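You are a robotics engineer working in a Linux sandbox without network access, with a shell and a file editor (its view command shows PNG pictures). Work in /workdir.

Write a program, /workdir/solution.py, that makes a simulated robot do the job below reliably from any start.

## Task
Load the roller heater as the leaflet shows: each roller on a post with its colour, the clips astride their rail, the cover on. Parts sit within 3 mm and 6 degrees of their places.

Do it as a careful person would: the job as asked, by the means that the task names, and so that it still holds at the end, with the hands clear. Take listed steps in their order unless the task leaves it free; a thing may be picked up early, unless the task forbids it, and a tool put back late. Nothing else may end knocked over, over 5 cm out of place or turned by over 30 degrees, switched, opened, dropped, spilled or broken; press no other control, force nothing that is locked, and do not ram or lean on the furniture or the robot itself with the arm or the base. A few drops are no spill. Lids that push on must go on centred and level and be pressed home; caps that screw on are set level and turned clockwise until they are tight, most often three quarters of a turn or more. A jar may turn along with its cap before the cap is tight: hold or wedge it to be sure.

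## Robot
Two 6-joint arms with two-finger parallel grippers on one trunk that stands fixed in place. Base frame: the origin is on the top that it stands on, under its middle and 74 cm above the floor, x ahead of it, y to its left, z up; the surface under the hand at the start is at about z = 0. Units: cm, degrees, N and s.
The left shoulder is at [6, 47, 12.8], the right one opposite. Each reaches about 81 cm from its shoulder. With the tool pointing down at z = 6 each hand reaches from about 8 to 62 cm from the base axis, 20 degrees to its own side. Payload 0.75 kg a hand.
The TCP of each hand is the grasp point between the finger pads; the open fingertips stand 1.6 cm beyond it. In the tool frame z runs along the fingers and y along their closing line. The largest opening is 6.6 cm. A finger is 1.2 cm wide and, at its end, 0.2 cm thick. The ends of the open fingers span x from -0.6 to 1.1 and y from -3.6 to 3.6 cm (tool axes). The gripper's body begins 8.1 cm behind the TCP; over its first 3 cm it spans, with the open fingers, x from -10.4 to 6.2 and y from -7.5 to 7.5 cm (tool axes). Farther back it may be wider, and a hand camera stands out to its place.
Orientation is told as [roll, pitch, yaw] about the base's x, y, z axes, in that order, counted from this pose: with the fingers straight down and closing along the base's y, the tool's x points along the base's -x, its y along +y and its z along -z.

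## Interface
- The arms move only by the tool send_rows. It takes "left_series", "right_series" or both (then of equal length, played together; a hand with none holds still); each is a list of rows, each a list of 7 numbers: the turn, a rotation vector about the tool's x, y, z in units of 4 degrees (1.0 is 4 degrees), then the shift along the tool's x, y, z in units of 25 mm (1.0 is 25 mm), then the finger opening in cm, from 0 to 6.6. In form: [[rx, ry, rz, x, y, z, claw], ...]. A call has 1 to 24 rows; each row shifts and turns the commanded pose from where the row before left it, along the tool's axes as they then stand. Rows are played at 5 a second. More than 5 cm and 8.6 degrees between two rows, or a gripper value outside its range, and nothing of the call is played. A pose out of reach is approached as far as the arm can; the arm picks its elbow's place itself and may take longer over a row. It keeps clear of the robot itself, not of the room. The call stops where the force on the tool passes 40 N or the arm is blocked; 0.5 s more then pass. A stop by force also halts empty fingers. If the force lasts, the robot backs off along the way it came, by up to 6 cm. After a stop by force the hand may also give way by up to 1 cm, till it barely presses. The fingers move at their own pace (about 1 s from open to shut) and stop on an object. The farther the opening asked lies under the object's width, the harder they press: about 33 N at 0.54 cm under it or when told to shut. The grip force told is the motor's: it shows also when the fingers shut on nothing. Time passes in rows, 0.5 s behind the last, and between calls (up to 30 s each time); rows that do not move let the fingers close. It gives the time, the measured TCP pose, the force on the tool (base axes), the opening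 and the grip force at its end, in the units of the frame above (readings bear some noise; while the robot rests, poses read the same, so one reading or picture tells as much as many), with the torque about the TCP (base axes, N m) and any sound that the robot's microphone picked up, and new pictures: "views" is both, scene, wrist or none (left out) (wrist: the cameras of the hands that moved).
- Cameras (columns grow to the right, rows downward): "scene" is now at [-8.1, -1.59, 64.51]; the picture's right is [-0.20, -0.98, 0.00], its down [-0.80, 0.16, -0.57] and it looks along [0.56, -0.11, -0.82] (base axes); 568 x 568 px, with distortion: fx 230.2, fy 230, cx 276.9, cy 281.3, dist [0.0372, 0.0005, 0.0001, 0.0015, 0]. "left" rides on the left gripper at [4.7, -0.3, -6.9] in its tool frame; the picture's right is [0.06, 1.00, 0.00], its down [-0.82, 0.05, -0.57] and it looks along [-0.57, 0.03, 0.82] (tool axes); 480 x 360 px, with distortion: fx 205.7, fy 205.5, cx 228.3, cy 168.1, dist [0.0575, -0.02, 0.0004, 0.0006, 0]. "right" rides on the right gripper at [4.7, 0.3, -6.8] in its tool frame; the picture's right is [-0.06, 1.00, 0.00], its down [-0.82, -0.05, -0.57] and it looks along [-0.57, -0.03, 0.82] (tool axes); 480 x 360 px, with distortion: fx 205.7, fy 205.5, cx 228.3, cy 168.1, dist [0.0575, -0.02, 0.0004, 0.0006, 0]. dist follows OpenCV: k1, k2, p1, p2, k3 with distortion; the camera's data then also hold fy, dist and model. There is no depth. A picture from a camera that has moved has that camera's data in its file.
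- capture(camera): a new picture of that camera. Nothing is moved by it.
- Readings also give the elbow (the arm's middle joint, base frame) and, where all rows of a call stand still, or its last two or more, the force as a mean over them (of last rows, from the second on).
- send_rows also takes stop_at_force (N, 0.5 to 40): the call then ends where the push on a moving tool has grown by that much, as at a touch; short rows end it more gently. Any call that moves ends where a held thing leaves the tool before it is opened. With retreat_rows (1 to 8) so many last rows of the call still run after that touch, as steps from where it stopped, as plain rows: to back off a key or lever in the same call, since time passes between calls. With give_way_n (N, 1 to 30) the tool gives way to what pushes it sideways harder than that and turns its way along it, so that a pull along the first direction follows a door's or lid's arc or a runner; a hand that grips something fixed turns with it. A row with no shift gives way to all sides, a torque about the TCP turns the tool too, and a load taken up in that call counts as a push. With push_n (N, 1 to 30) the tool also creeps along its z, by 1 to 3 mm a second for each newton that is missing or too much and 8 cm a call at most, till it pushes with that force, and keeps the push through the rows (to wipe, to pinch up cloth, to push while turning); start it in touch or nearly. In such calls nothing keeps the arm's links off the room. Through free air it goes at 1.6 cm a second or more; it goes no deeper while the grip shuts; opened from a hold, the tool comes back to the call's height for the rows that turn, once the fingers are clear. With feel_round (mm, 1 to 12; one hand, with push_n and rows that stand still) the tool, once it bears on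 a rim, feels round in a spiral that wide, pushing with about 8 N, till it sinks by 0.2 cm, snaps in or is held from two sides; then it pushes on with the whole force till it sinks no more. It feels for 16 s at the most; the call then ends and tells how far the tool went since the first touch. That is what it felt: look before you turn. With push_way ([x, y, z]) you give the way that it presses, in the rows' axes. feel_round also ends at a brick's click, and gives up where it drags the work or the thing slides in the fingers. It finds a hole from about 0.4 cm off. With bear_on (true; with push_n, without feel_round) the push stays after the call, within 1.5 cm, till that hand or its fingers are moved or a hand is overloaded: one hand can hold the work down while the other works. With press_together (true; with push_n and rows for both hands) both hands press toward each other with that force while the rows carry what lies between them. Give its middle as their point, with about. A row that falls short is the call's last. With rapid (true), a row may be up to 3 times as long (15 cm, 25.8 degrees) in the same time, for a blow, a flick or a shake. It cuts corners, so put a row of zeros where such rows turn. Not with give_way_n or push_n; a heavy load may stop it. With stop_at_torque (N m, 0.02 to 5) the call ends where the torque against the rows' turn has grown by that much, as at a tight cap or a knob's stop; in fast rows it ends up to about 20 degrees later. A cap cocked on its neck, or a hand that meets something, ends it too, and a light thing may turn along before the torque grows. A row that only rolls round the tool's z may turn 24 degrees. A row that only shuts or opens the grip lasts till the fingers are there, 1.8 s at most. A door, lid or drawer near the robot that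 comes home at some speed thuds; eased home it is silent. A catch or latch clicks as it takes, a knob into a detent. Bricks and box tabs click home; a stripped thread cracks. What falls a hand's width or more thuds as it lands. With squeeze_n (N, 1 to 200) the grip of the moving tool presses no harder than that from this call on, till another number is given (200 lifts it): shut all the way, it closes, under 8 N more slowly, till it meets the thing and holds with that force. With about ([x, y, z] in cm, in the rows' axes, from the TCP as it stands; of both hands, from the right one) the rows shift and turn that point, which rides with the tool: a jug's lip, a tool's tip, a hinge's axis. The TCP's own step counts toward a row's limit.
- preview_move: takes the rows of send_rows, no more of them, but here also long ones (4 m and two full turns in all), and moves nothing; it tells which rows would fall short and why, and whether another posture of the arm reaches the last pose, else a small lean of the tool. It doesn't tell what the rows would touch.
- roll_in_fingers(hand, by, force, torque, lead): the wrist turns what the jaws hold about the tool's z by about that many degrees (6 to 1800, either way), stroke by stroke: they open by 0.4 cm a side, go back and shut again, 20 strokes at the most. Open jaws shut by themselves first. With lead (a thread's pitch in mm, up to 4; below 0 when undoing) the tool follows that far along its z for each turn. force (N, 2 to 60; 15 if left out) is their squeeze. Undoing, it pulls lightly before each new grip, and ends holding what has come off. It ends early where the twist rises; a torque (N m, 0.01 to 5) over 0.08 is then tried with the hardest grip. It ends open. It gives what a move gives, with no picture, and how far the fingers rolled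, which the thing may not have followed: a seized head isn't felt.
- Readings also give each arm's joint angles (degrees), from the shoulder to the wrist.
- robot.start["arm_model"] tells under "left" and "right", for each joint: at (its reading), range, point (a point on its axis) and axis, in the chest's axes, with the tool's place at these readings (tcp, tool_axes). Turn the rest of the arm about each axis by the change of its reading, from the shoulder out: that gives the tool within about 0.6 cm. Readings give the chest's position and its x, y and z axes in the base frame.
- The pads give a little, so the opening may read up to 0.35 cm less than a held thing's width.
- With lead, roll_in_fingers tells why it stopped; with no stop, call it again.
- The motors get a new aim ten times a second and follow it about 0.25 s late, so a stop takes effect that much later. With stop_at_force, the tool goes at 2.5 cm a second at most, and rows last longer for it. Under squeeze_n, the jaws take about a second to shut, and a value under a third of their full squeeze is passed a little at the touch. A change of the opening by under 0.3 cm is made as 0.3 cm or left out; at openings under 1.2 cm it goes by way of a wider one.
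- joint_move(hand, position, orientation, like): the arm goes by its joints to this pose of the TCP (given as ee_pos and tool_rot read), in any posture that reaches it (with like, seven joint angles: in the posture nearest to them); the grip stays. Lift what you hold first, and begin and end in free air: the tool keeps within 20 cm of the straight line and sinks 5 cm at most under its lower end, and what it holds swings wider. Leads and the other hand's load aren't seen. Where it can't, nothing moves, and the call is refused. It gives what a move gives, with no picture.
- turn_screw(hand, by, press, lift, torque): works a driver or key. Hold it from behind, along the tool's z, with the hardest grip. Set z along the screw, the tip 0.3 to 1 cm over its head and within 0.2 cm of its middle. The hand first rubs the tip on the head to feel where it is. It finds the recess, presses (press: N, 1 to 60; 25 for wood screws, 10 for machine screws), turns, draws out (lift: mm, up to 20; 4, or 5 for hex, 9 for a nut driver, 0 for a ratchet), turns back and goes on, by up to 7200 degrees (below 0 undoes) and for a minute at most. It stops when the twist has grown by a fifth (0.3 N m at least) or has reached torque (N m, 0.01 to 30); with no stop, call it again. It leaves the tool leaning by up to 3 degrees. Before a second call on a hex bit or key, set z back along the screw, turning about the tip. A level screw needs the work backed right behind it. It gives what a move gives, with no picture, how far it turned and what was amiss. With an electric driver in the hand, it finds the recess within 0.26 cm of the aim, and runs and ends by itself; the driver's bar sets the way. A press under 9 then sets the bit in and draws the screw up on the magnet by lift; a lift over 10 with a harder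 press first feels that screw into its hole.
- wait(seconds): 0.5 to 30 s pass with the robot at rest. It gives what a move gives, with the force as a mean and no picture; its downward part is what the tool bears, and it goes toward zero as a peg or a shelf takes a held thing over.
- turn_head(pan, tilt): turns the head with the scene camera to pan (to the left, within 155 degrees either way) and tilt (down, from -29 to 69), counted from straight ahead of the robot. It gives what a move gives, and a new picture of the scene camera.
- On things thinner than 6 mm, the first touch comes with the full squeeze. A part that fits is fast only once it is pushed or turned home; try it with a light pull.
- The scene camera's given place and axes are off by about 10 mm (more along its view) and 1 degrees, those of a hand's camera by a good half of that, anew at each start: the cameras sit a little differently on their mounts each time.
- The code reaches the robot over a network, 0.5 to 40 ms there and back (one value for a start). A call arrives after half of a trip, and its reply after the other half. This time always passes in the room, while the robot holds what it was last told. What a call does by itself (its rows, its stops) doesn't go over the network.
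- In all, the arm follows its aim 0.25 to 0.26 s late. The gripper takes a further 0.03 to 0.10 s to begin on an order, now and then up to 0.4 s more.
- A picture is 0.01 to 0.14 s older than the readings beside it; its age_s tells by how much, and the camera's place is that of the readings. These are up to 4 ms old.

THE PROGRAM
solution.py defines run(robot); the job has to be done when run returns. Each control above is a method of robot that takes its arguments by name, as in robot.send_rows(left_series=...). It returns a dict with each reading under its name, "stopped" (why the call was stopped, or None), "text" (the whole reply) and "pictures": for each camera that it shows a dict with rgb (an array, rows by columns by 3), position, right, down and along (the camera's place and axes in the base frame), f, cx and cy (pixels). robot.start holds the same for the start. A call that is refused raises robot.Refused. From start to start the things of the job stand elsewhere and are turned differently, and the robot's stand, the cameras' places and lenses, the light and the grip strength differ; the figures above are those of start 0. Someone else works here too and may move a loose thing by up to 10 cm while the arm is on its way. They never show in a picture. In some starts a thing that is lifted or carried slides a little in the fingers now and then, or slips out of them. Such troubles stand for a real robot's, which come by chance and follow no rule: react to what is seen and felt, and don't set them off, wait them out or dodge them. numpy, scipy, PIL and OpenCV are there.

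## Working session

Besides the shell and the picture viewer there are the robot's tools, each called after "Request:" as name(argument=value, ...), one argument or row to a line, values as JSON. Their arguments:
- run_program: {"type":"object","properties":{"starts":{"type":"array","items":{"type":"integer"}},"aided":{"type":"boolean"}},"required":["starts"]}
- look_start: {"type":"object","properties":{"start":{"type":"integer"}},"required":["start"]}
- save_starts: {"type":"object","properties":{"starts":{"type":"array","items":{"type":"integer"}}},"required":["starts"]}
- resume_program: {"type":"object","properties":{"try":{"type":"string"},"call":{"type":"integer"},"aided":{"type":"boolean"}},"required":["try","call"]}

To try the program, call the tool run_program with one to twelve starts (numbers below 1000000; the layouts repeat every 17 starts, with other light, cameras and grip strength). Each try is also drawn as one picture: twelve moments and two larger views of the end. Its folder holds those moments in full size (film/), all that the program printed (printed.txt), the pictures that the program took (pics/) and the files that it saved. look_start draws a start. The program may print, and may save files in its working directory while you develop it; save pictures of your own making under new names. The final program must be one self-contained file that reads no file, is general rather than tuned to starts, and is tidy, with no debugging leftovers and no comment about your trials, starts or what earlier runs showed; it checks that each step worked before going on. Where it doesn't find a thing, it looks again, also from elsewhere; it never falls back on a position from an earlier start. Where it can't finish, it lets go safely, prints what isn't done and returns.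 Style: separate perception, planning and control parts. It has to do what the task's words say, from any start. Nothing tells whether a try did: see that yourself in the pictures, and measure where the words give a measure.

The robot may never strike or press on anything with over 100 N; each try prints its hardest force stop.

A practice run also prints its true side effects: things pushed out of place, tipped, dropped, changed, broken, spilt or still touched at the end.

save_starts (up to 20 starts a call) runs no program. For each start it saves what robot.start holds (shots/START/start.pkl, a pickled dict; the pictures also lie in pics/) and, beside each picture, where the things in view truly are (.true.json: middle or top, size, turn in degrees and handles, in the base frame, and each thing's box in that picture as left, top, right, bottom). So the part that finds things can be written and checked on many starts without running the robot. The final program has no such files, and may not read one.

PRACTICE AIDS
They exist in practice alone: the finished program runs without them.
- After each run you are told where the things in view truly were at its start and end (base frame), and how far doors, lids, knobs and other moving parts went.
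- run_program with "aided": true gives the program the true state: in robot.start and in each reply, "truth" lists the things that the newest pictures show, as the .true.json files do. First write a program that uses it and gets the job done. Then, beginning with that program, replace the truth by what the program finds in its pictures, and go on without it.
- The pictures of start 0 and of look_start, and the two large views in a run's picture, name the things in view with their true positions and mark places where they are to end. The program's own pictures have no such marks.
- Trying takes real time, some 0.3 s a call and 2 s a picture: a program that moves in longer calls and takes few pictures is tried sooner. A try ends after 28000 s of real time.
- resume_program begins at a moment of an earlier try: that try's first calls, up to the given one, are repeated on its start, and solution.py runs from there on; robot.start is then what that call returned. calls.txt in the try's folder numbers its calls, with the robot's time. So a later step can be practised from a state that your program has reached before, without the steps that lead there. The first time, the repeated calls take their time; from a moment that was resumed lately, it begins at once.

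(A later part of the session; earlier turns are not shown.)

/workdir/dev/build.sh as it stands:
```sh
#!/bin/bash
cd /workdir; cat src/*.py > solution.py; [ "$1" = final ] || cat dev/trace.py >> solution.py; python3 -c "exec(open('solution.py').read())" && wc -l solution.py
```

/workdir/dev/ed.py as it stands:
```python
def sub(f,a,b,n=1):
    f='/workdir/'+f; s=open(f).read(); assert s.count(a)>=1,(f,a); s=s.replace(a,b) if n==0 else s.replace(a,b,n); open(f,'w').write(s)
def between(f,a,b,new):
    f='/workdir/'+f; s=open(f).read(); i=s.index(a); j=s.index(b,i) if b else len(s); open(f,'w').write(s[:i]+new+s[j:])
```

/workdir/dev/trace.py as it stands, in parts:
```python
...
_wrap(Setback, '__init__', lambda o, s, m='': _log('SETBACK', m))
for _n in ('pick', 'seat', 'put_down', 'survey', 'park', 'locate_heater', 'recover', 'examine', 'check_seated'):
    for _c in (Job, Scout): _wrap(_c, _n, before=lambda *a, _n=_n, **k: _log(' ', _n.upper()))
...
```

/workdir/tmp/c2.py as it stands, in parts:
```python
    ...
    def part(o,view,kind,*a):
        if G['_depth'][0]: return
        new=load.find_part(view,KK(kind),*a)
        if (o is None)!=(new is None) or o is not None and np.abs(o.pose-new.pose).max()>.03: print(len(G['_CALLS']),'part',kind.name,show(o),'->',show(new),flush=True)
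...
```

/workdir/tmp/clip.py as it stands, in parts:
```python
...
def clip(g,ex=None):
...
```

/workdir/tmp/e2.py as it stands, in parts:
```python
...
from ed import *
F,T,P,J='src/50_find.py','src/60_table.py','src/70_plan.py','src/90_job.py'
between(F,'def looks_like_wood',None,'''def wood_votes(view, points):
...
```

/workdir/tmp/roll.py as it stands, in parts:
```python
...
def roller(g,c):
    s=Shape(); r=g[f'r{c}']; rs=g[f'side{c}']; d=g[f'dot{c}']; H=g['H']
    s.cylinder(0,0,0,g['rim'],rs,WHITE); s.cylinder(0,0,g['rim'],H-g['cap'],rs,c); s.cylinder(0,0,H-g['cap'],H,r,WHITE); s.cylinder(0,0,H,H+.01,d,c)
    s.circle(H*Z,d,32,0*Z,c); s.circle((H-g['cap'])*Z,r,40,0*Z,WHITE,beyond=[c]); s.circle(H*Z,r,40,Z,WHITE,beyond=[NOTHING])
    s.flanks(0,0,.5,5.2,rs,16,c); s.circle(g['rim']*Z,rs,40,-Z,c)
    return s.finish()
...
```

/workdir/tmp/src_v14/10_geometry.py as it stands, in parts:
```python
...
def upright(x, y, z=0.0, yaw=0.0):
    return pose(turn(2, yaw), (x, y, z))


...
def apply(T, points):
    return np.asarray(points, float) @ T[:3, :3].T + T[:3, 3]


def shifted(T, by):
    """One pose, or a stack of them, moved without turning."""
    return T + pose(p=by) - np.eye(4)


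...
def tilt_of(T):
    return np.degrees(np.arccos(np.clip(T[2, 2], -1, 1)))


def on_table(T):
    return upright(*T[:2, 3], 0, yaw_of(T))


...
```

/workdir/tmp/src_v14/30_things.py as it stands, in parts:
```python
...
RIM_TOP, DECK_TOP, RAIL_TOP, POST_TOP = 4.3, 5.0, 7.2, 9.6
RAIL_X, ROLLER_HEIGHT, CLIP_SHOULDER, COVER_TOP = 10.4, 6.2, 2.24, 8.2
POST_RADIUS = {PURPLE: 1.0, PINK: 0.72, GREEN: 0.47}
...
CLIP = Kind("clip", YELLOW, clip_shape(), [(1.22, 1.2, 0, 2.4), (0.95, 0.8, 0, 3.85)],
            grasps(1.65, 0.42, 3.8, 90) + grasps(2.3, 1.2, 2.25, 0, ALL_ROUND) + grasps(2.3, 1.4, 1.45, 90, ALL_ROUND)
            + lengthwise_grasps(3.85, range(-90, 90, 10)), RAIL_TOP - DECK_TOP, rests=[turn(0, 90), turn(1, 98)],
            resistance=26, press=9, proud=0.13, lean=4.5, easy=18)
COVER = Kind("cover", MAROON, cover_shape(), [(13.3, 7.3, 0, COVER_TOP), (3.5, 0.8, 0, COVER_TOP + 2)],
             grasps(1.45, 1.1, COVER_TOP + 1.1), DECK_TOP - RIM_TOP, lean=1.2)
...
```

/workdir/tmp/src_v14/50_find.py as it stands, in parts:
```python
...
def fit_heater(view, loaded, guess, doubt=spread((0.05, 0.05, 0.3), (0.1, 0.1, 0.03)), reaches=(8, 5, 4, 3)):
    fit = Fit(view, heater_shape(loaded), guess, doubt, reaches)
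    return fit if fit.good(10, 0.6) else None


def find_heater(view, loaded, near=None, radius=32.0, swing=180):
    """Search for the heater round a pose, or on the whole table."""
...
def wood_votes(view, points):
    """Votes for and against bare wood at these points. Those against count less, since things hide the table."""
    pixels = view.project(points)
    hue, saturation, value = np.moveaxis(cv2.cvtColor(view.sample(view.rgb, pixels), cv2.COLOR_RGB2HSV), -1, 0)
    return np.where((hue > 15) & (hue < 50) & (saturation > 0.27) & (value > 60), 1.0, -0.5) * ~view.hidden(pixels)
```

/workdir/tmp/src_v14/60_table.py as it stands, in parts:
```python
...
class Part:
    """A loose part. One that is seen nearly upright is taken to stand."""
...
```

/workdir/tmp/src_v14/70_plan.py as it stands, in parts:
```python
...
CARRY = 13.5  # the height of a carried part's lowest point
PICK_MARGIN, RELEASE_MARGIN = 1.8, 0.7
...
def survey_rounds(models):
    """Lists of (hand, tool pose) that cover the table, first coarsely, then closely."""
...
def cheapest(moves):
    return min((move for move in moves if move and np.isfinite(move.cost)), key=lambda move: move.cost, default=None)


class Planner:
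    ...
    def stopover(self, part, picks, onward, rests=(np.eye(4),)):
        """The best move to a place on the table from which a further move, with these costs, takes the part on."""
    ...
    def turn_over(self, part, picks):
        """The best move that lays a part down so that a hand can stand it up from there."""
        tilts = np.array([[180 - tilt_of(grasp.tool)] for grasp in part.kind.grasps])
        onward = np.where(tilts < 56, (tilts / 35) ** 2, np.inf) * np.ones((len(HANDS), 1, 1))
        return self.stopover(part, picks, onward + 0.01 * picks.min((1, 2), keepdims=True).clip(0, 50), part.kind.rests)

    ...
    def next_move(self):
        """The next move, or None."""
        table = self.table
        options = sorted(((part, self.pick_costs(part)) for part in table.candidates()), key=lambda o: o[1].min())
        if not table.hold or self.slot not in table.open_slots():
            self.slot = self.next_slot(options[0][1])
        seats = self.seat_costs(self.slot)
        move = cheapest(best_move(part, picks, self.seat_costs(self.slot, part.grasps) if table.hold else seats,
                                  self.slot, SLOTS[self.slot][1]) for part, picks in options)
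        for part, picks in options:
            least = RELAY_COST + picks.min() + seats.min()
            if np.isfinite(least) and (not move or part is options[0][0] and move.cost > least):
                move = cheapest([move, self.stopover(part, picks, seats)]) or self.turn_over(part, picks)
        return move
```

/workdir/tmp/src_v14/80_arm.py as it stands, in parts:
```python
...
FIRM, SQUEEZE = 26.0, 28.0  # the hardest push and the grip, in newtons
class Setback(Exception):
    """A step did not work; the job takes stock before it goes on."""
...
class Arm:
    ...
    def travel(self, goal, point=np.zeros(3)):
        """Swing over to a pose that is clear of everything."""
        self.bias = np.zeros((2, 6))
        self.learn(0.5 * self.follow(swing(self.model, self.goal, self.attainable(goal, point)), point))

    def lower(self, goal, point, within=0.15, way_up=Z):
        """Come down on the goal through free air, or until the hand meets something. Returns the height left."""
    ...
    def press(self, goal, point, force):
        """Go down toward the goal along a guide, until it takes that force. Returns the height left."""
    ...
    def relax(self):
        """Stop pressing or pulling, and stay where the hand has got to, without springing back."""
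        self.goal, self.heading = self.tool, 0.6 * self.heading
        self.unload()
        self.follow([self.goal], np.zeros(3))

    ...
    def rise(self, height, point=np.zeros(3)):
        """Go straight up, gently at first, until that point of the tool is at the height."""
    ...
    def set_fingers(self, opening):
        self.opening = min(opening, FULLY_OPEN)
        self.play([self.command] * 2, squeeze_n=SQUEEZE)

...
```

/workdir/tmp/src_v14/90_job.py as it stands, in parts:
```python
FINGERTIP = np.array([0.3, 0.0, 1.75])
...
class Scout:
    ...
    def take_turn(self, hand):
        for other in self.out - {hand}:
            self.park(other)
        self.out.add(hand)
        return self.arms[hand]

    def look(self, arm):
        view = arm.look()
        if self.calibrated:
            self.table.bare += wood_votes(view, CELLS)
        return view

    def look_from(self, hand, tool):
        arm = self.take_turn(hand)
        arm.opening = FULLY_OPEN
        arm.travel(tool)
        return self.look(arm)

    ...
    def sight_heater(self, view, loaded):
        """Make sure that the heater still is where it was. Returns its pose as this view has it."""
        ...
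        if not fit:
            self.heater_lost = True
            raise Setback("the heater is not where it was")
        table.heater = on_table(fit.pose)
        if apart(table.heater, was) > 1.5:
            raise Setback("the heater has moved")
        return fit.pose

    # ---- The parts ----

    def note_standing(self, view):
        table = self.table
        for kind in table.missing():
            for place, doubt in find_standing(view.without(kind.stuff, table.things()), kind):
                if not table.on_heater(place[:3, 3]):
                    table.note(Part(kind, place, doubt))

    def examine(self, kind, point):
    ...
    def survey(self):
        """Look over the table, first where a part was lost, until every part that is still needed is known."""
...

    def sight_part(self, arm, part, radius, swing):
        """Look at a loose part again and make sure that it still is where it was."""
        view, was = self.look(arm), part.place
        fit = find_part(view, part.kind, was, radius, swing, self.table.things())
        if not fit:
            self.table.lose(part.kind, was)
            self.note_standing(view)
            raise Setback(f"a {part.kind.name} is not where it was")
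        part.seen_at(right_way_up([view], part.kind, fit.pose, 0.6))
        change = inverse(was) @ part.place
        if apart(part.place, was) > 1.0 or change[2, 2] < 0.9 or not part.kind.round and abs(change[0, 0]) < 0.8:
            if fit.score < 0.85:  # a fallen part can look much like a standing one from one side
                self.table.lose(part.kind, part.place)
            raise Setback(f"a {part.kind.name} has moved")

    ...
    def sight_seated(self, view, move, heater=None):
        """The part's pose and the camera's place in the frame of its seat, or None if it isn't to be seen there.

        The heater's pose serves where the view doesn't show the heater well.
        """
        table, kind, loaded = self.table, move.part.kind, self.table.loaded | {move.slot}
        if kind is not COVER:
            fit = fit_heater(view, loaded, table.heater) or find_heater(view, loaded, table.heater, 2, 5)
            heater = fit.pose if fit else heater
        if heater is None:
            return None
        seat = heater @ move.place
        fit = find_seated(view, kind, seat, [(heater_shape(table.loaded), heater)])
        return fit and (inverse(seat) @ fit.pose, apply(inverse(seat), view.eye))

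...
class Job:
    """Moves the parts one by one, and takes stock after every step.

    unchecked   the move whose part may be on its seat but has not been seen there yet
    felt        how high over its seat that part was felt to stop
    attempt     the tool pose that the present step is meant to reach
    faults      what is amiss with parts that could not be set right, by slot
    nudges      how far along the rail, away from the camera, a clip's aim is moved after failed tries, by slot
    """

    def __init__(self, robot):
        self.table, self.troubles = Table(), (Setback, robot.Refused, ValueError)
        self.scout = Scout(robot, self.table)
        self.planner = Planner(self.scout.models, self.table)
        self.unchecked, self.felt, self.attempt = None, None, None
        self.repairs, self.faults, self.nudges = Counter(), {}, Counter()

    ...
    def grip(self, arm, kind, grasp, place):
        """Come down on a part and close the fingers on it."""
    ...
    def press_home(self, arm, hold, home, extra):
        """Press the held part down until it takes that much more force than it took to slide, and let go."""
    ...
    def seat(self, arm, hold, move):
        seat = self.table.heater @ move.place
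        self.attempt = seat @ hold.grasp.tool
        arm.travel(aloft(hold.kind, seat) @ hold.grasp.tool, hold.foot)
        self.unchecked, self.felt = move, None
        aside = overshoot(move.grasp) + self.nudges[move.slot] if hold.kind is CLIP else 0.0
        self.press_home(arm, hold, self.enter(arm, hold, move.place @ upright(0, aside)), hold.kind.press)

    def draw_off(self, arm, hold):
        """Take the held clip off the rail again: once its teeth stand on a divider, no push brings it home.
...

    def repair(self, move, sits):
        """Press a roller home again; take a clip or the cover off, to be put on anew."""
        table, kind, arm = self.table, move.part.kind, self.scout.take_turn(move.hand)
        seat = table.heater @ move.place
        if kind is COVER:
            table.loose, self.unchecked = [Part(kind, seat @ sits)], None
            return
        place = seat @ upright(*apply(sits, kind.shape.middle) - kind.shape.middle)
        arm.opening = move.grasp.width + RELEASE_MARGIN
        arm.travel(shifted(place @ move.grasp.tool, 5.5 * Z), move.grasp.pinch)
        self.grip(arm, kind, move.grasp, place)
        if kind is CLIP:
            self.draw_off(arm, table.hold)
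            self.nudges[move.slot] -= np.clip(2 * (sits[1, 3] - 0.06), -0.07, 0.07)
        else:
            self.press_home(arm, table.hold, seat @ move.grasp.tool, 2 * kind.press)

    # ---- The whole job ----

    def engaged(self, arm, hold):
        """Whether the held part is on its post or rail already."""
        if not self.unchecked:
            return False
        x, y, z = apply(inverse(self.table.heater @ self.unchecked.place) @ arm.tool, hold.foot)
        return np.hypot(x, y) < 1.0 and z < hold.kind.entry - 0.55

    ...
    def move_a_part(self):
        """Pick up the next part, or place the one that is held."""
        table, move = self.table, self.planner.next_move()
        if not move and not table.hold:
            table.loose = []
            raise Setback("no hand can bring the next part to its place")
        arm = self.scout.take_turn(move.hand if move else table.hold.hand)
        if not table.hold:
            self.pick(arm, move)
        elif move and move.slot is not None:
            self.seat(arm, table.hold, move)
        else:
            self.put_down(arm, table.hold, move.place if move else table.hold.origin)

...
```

View /workdir/tmp/a.png

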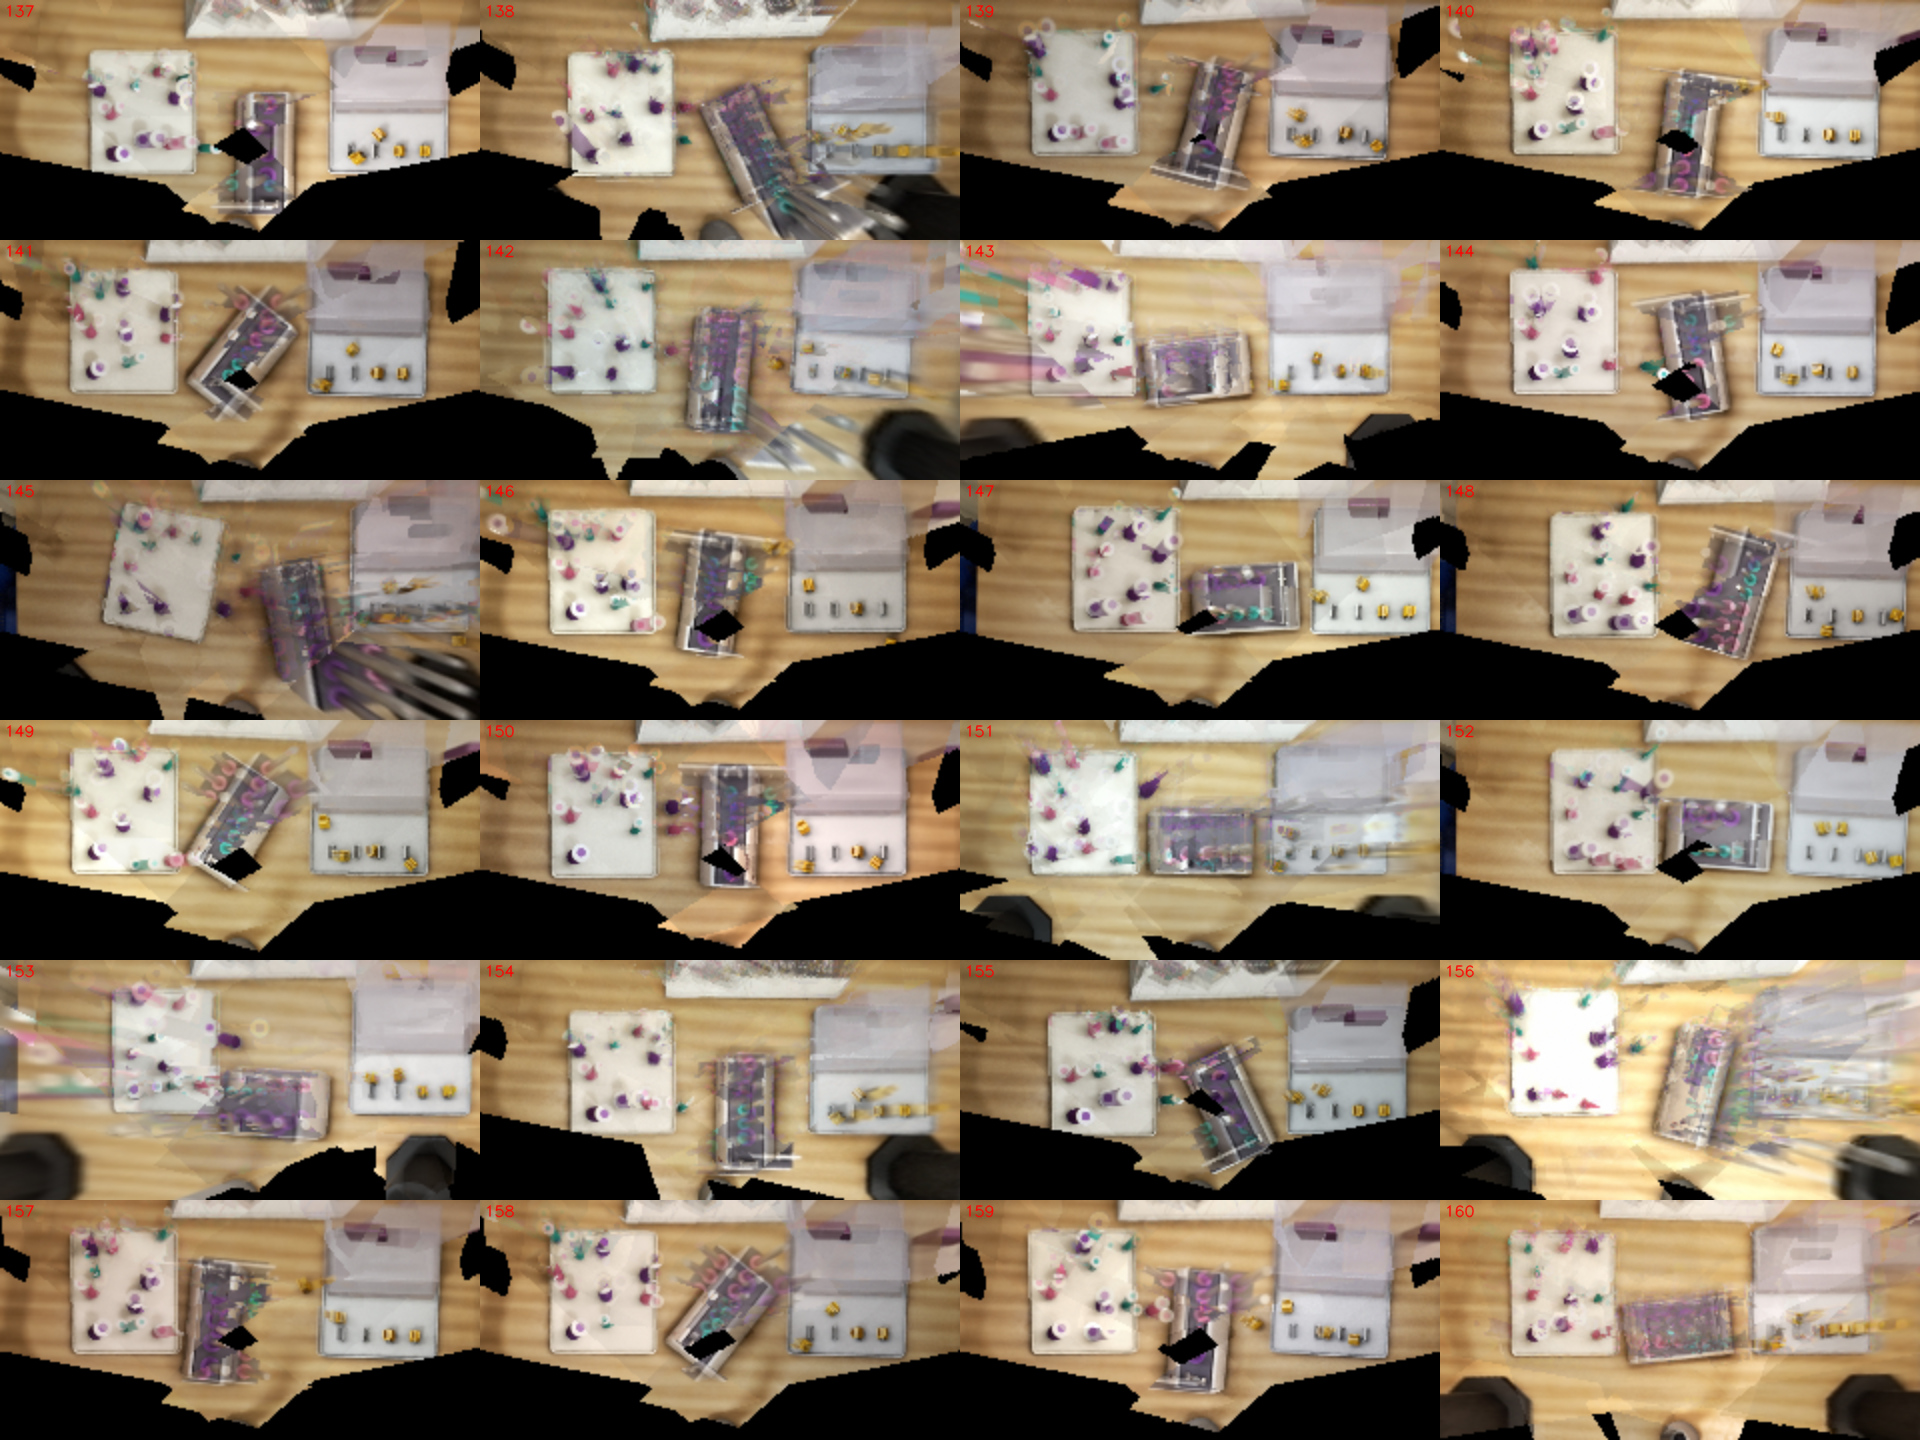

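```bash
cd /workdir && cat > tmp/e1.py <<'EOF'
import sys; sys.path.insert(0,'dev')
from ed import *
sub('src/50_find.py',"(hue < 50) & (saturation > 0.27)","(hue < 58) & (saturation > 0.21)")
sub('src/30_things.py',"RAIL_X, ROLLER_HEIGHT, CLIP_SHOULDER, COVER_TOP = 10.4, 6.2, 2.24, 8.2",
    "RAIL_X, ROLLER_HEIGHT, CLIP_SHOULDER, CLIP_BACK, COVER_TOP = 10.4, 6.2, 2.24, 2.7, 8.2")
sub('src/70_plan.py',"""                move = cheapest([move, self.stopover(part, picks, seats)]) or self.turn_over(part, picks)
""","""                move = cheapest([move, self.stopover(part, picks, seats)])
                if not move and (part is table.hold or tilt_of(part.place) > 1):
                    move = self.turn_over(part, picks)
""")
sub('src/90_job.py',"""    def sight_part(self, arm, part, radius, swing):
""",'''    def survey_anew(self):
        """Forget the loose parts and look at all of the table, which also shows more of where it is bare."""
        self.table.loose = []
        for stations in itertools.islice(survey_rounds(self.models), 2):
            for hand, tool in stations:
                self.note_standing(self.look_from(hand, tool))
        self.survey()

    def sight_part(self, arm, part, radius, swing):
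''')
sub('src/90_job.py',"""            table.loose = []
            raise Setback("no hand can""","""            self.scout.survey_anew()
            raise Setback("no hand can""")
between('src/90_job.py','    def repair(self, move, sits):','    # ---- The whole job ----','''    def tamp(self, arm, place, grasp):
        """Press a clip home with the fingertips between its wings: beside it they may have met a roller."""
        tool = place @ grasp.tool
        tool = shifted(tool, apply(place, CLIP_BACK * Z) - apply(tool, FINGERTIP))
        self.felt, self.tamped = None, True
        arm.set_fingers(0.1)
        arm.lower(shifted(tool, 0.4 * Z), FINGERTIP)
        arm.press(shifted(tool, -0.9 * Z), FINGERTIP, FIRM)
        arm.relax()
        arm.rise(CARRY + 1, FINGERTIP)

    def repair(self, move, sits):
        """Press a roller, or a clip that is past the dividers, home again; else take the part off, to put it on anew."""
        table, kind, arm = self.table, move.part.kind, self.scout.take_turn(move.hand)
        if kind is COVER:
            table.loose, self.unchecked = [Part(kind, table.heater @ move.place @ sits)], None
            return
        off = upright(*apply(sits, kind.shape.middle) - kind.shape.middle)
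        arm.opening = move.grasp.width + RELEASE_MARGIN
        arm.travel(shifted(table.heater @ move.place @ off @ move.grasp.tool, 5.5 * Z), move.grasp.pinch)
        seat = self.scout.sight_heater(self.scout.look(arm), table.loaded | {move.slot}) @ move.place
        if kind is CLIP and not self.tamped and sits[2, 3] < 0.42 and tilt_of(sits) < kind.lean:
            self.tamp(arm, seat @ off, move.grasp)
            return
        self.grip(arm, kind, move.grasp, seat @ off)
        if kind is CLIP:
            self.draw_off(arm, table.hold)
            self.nudges[move.slot] -= np.clip(2 * (sits[1, 3] - 0.06), -0.07, 0.07)
        else:
            self.press_home(arm, table.hold, seat @ move.grasp.tool, 2 * kind.press)

''')
sub('src/90_job.py',"        self.unchecked, self.felt = move, None\n","        self.unchecked, self.felt, self.tamped = move, None, False\n")
sub('src/90_job.py',"        self.unchecked, self.felt, self.attempt = None, None, None\n","        self.unchecked, self.felt, self.tamped, self.attempt = None, None, False, None\n")
sub('src/90_job.py',"    attempt     the tool pose that","    tamped      whether that part has been pressed on from above\n    attempt     the tool pose that")
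sub('dev/trace.py',"'examine', 'check_seated')","'examine', 'check_seated', 'tamp', 'survey_anew')")
EOF
cat dev/ed.py; python3 tmp/e1.py && sed -n '/def tamp/,/def engaged/p' src/90_job.py && awk 'length>120{print FILENAME": "FNR}' src/*.py; grep -l "no hand can" runs/04*/trace.txt runs/050*/trace.txt; grep -c "PLAN.*slot', None.*tilt 90" runs/04[3-9]*/trace.txt runs/050*/trace.txt | grep -v ':0'
```

```text
def sub(f,a,b,n=1):
    f='/workdir/'+f; s=open(f).read(); assert s.count(a)>=1,(f,a); s=s.replace(a,b) if n==0 else s.replace(a,b,n); open(f,'w').write(s)
def between(f,a,b,new):
    f='/workdir/'+f; s=open(f).read(); i=s.index(a); j=s.index(b,i) if b else len(s); open(f,'w').write(s[:i]+new+s[j:])
    def tamp(self, arm, place, grasp):
        """Press a clip home with the fingertips between its wings: beside it they may have met a roller."""
        tool = place @ grasp.tool
        tool = shifted(tool, apply(place, CLIP_BACK * Z) - apply(tool, FINGERTIP))
        self.felt, self.tamped = None, True
        arm.set_fingers(0.1)
        arm.lower(shifted(tool, 0.4 * Z), FINGERTIP)
        arm.press(shifted(tool, -0.9 * Z), FINGERTIP, FIRM)
        arm.relax()
        arm.rise(CARRY + 1, FINGERTIP)

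    def repair(self, move, sits):
        """Press a roller, or a clip that is past the dividers, home again; else take the part off, to put it on anew."""
        table, kind, arm = self.table, move.part.kind, self.scout.take_turn(move.hand)
        if kind is COVER:
            table.loose, self.unchecked = [Part(kind, table.heater @ move.place @ sits)], None
            return
        off = upright(*apply(sits, kind.shape.middle) - kind.shape.middle)
        arm.opening = move.grasp.width + RELEASE_MARGIN
        arm.travel(shifted(table.heater @ move.place @ off @ move.grasp.tool, 5.5 * Z), move.grasp.pinch)
        seat = self.scout.sight_heater(self.scout.look(arm), table.loaded | {move.slot}) @ move.place
        if kind is CLIP and not self.tamped and sits[2, 3] < 0.42 and tilt_of(sits) < kind.lean:
            self.tamp(arm, seat @ off, move.grasp)
            return
        self.grip(arm, kind, move.grasp, seat @ off)
        if kind is CLIP:
            self.draw_off(arm, table.hold)
            self.nudges[move.slot] -= np.clip(2 * (sits[1, 3] - 0.06), -0.07, 0.07)
        else:
            self.press_home(arm, table.hold, seat @ move.grasp.tool, 2 * kind.press)

    # ---- The whole job ----

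    def engaged(self, arm, hold):
src/90_job.py: 408
runs/045_start132/trace.txt
runs/044_start127/trace.txt:2
runs/048_start128/trace.txt:6
runs/048_start134/trace.txt:5
runs/050_start156/trace.txt:9
```

```bash
cd /workdir && cat > tmp/e2.py <<'EOF'
import sys; sys.path.insert(0,'dev')
from ed import *
sub('src/90_job.py','''"""Press a roller, or a clip that is past the dividers, home again; else take the part off, to put it on anew."""''',
    '''"""Press a roller, or a clip that is past the dividers, home; else take the part off, to put it on anew."""''')
sub('src/90_job.py',"""        seat = self.scout.sight_heater(self.scout.look(arm), table.loaded | {move.slot}) @ move.place
""","""        heater = self.scout.glimpse_heater(self.scout.look(arm), table.loaded | {move.slot}, table.heater)
        table.heater, seat = on_table(heater), heater @ move.place
""")
sub('src/90_job.py',"""    # ---- The parts ----
""",'''    def glimpse_heater(self, view, loaded, otherwise):
        """The heater's pose as a close view has it, or the given one if the view shows too little of it."""
        fit = fit_heater(view, loaded, self.table.heater) or find_heater(view, loaded, self.table.heater, 2, 5)
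        return fit.pose if fit else otherwise

    # ---- The parts ----
''')
sub('src/90_job.py',"""        table, kind, loaded = self.table, move.part.kind, self.table.loaded | {move.slot}
        if kind is not COVER:
            fit = fit_heater(view, loaded, table.heater) or find_heater(view, loaded, table.heater, 2, 5)
            heater = fit.pose if fit else heater
""","""        table, kind = self.table, move.part.kind
        if kind is not COVER:
            heater = self.glimpse_heater(view, table.loaded | {move.slot}, heater)
""")
EOF
python3 tmp/e2.py && awk 'length>120{print FILENAME": "FNR}' src/*.py; time python3 dev/mkresume.py 050_start152 1125
```

```text
2368 solution.py
resume at call 1084 loaded [0, 1, 2, 3, 4, 5, 6, 7, 8, 9, 11, 12, 13]
real	0m45.483s
user	0m53.110s
sys	0m1.472s
```

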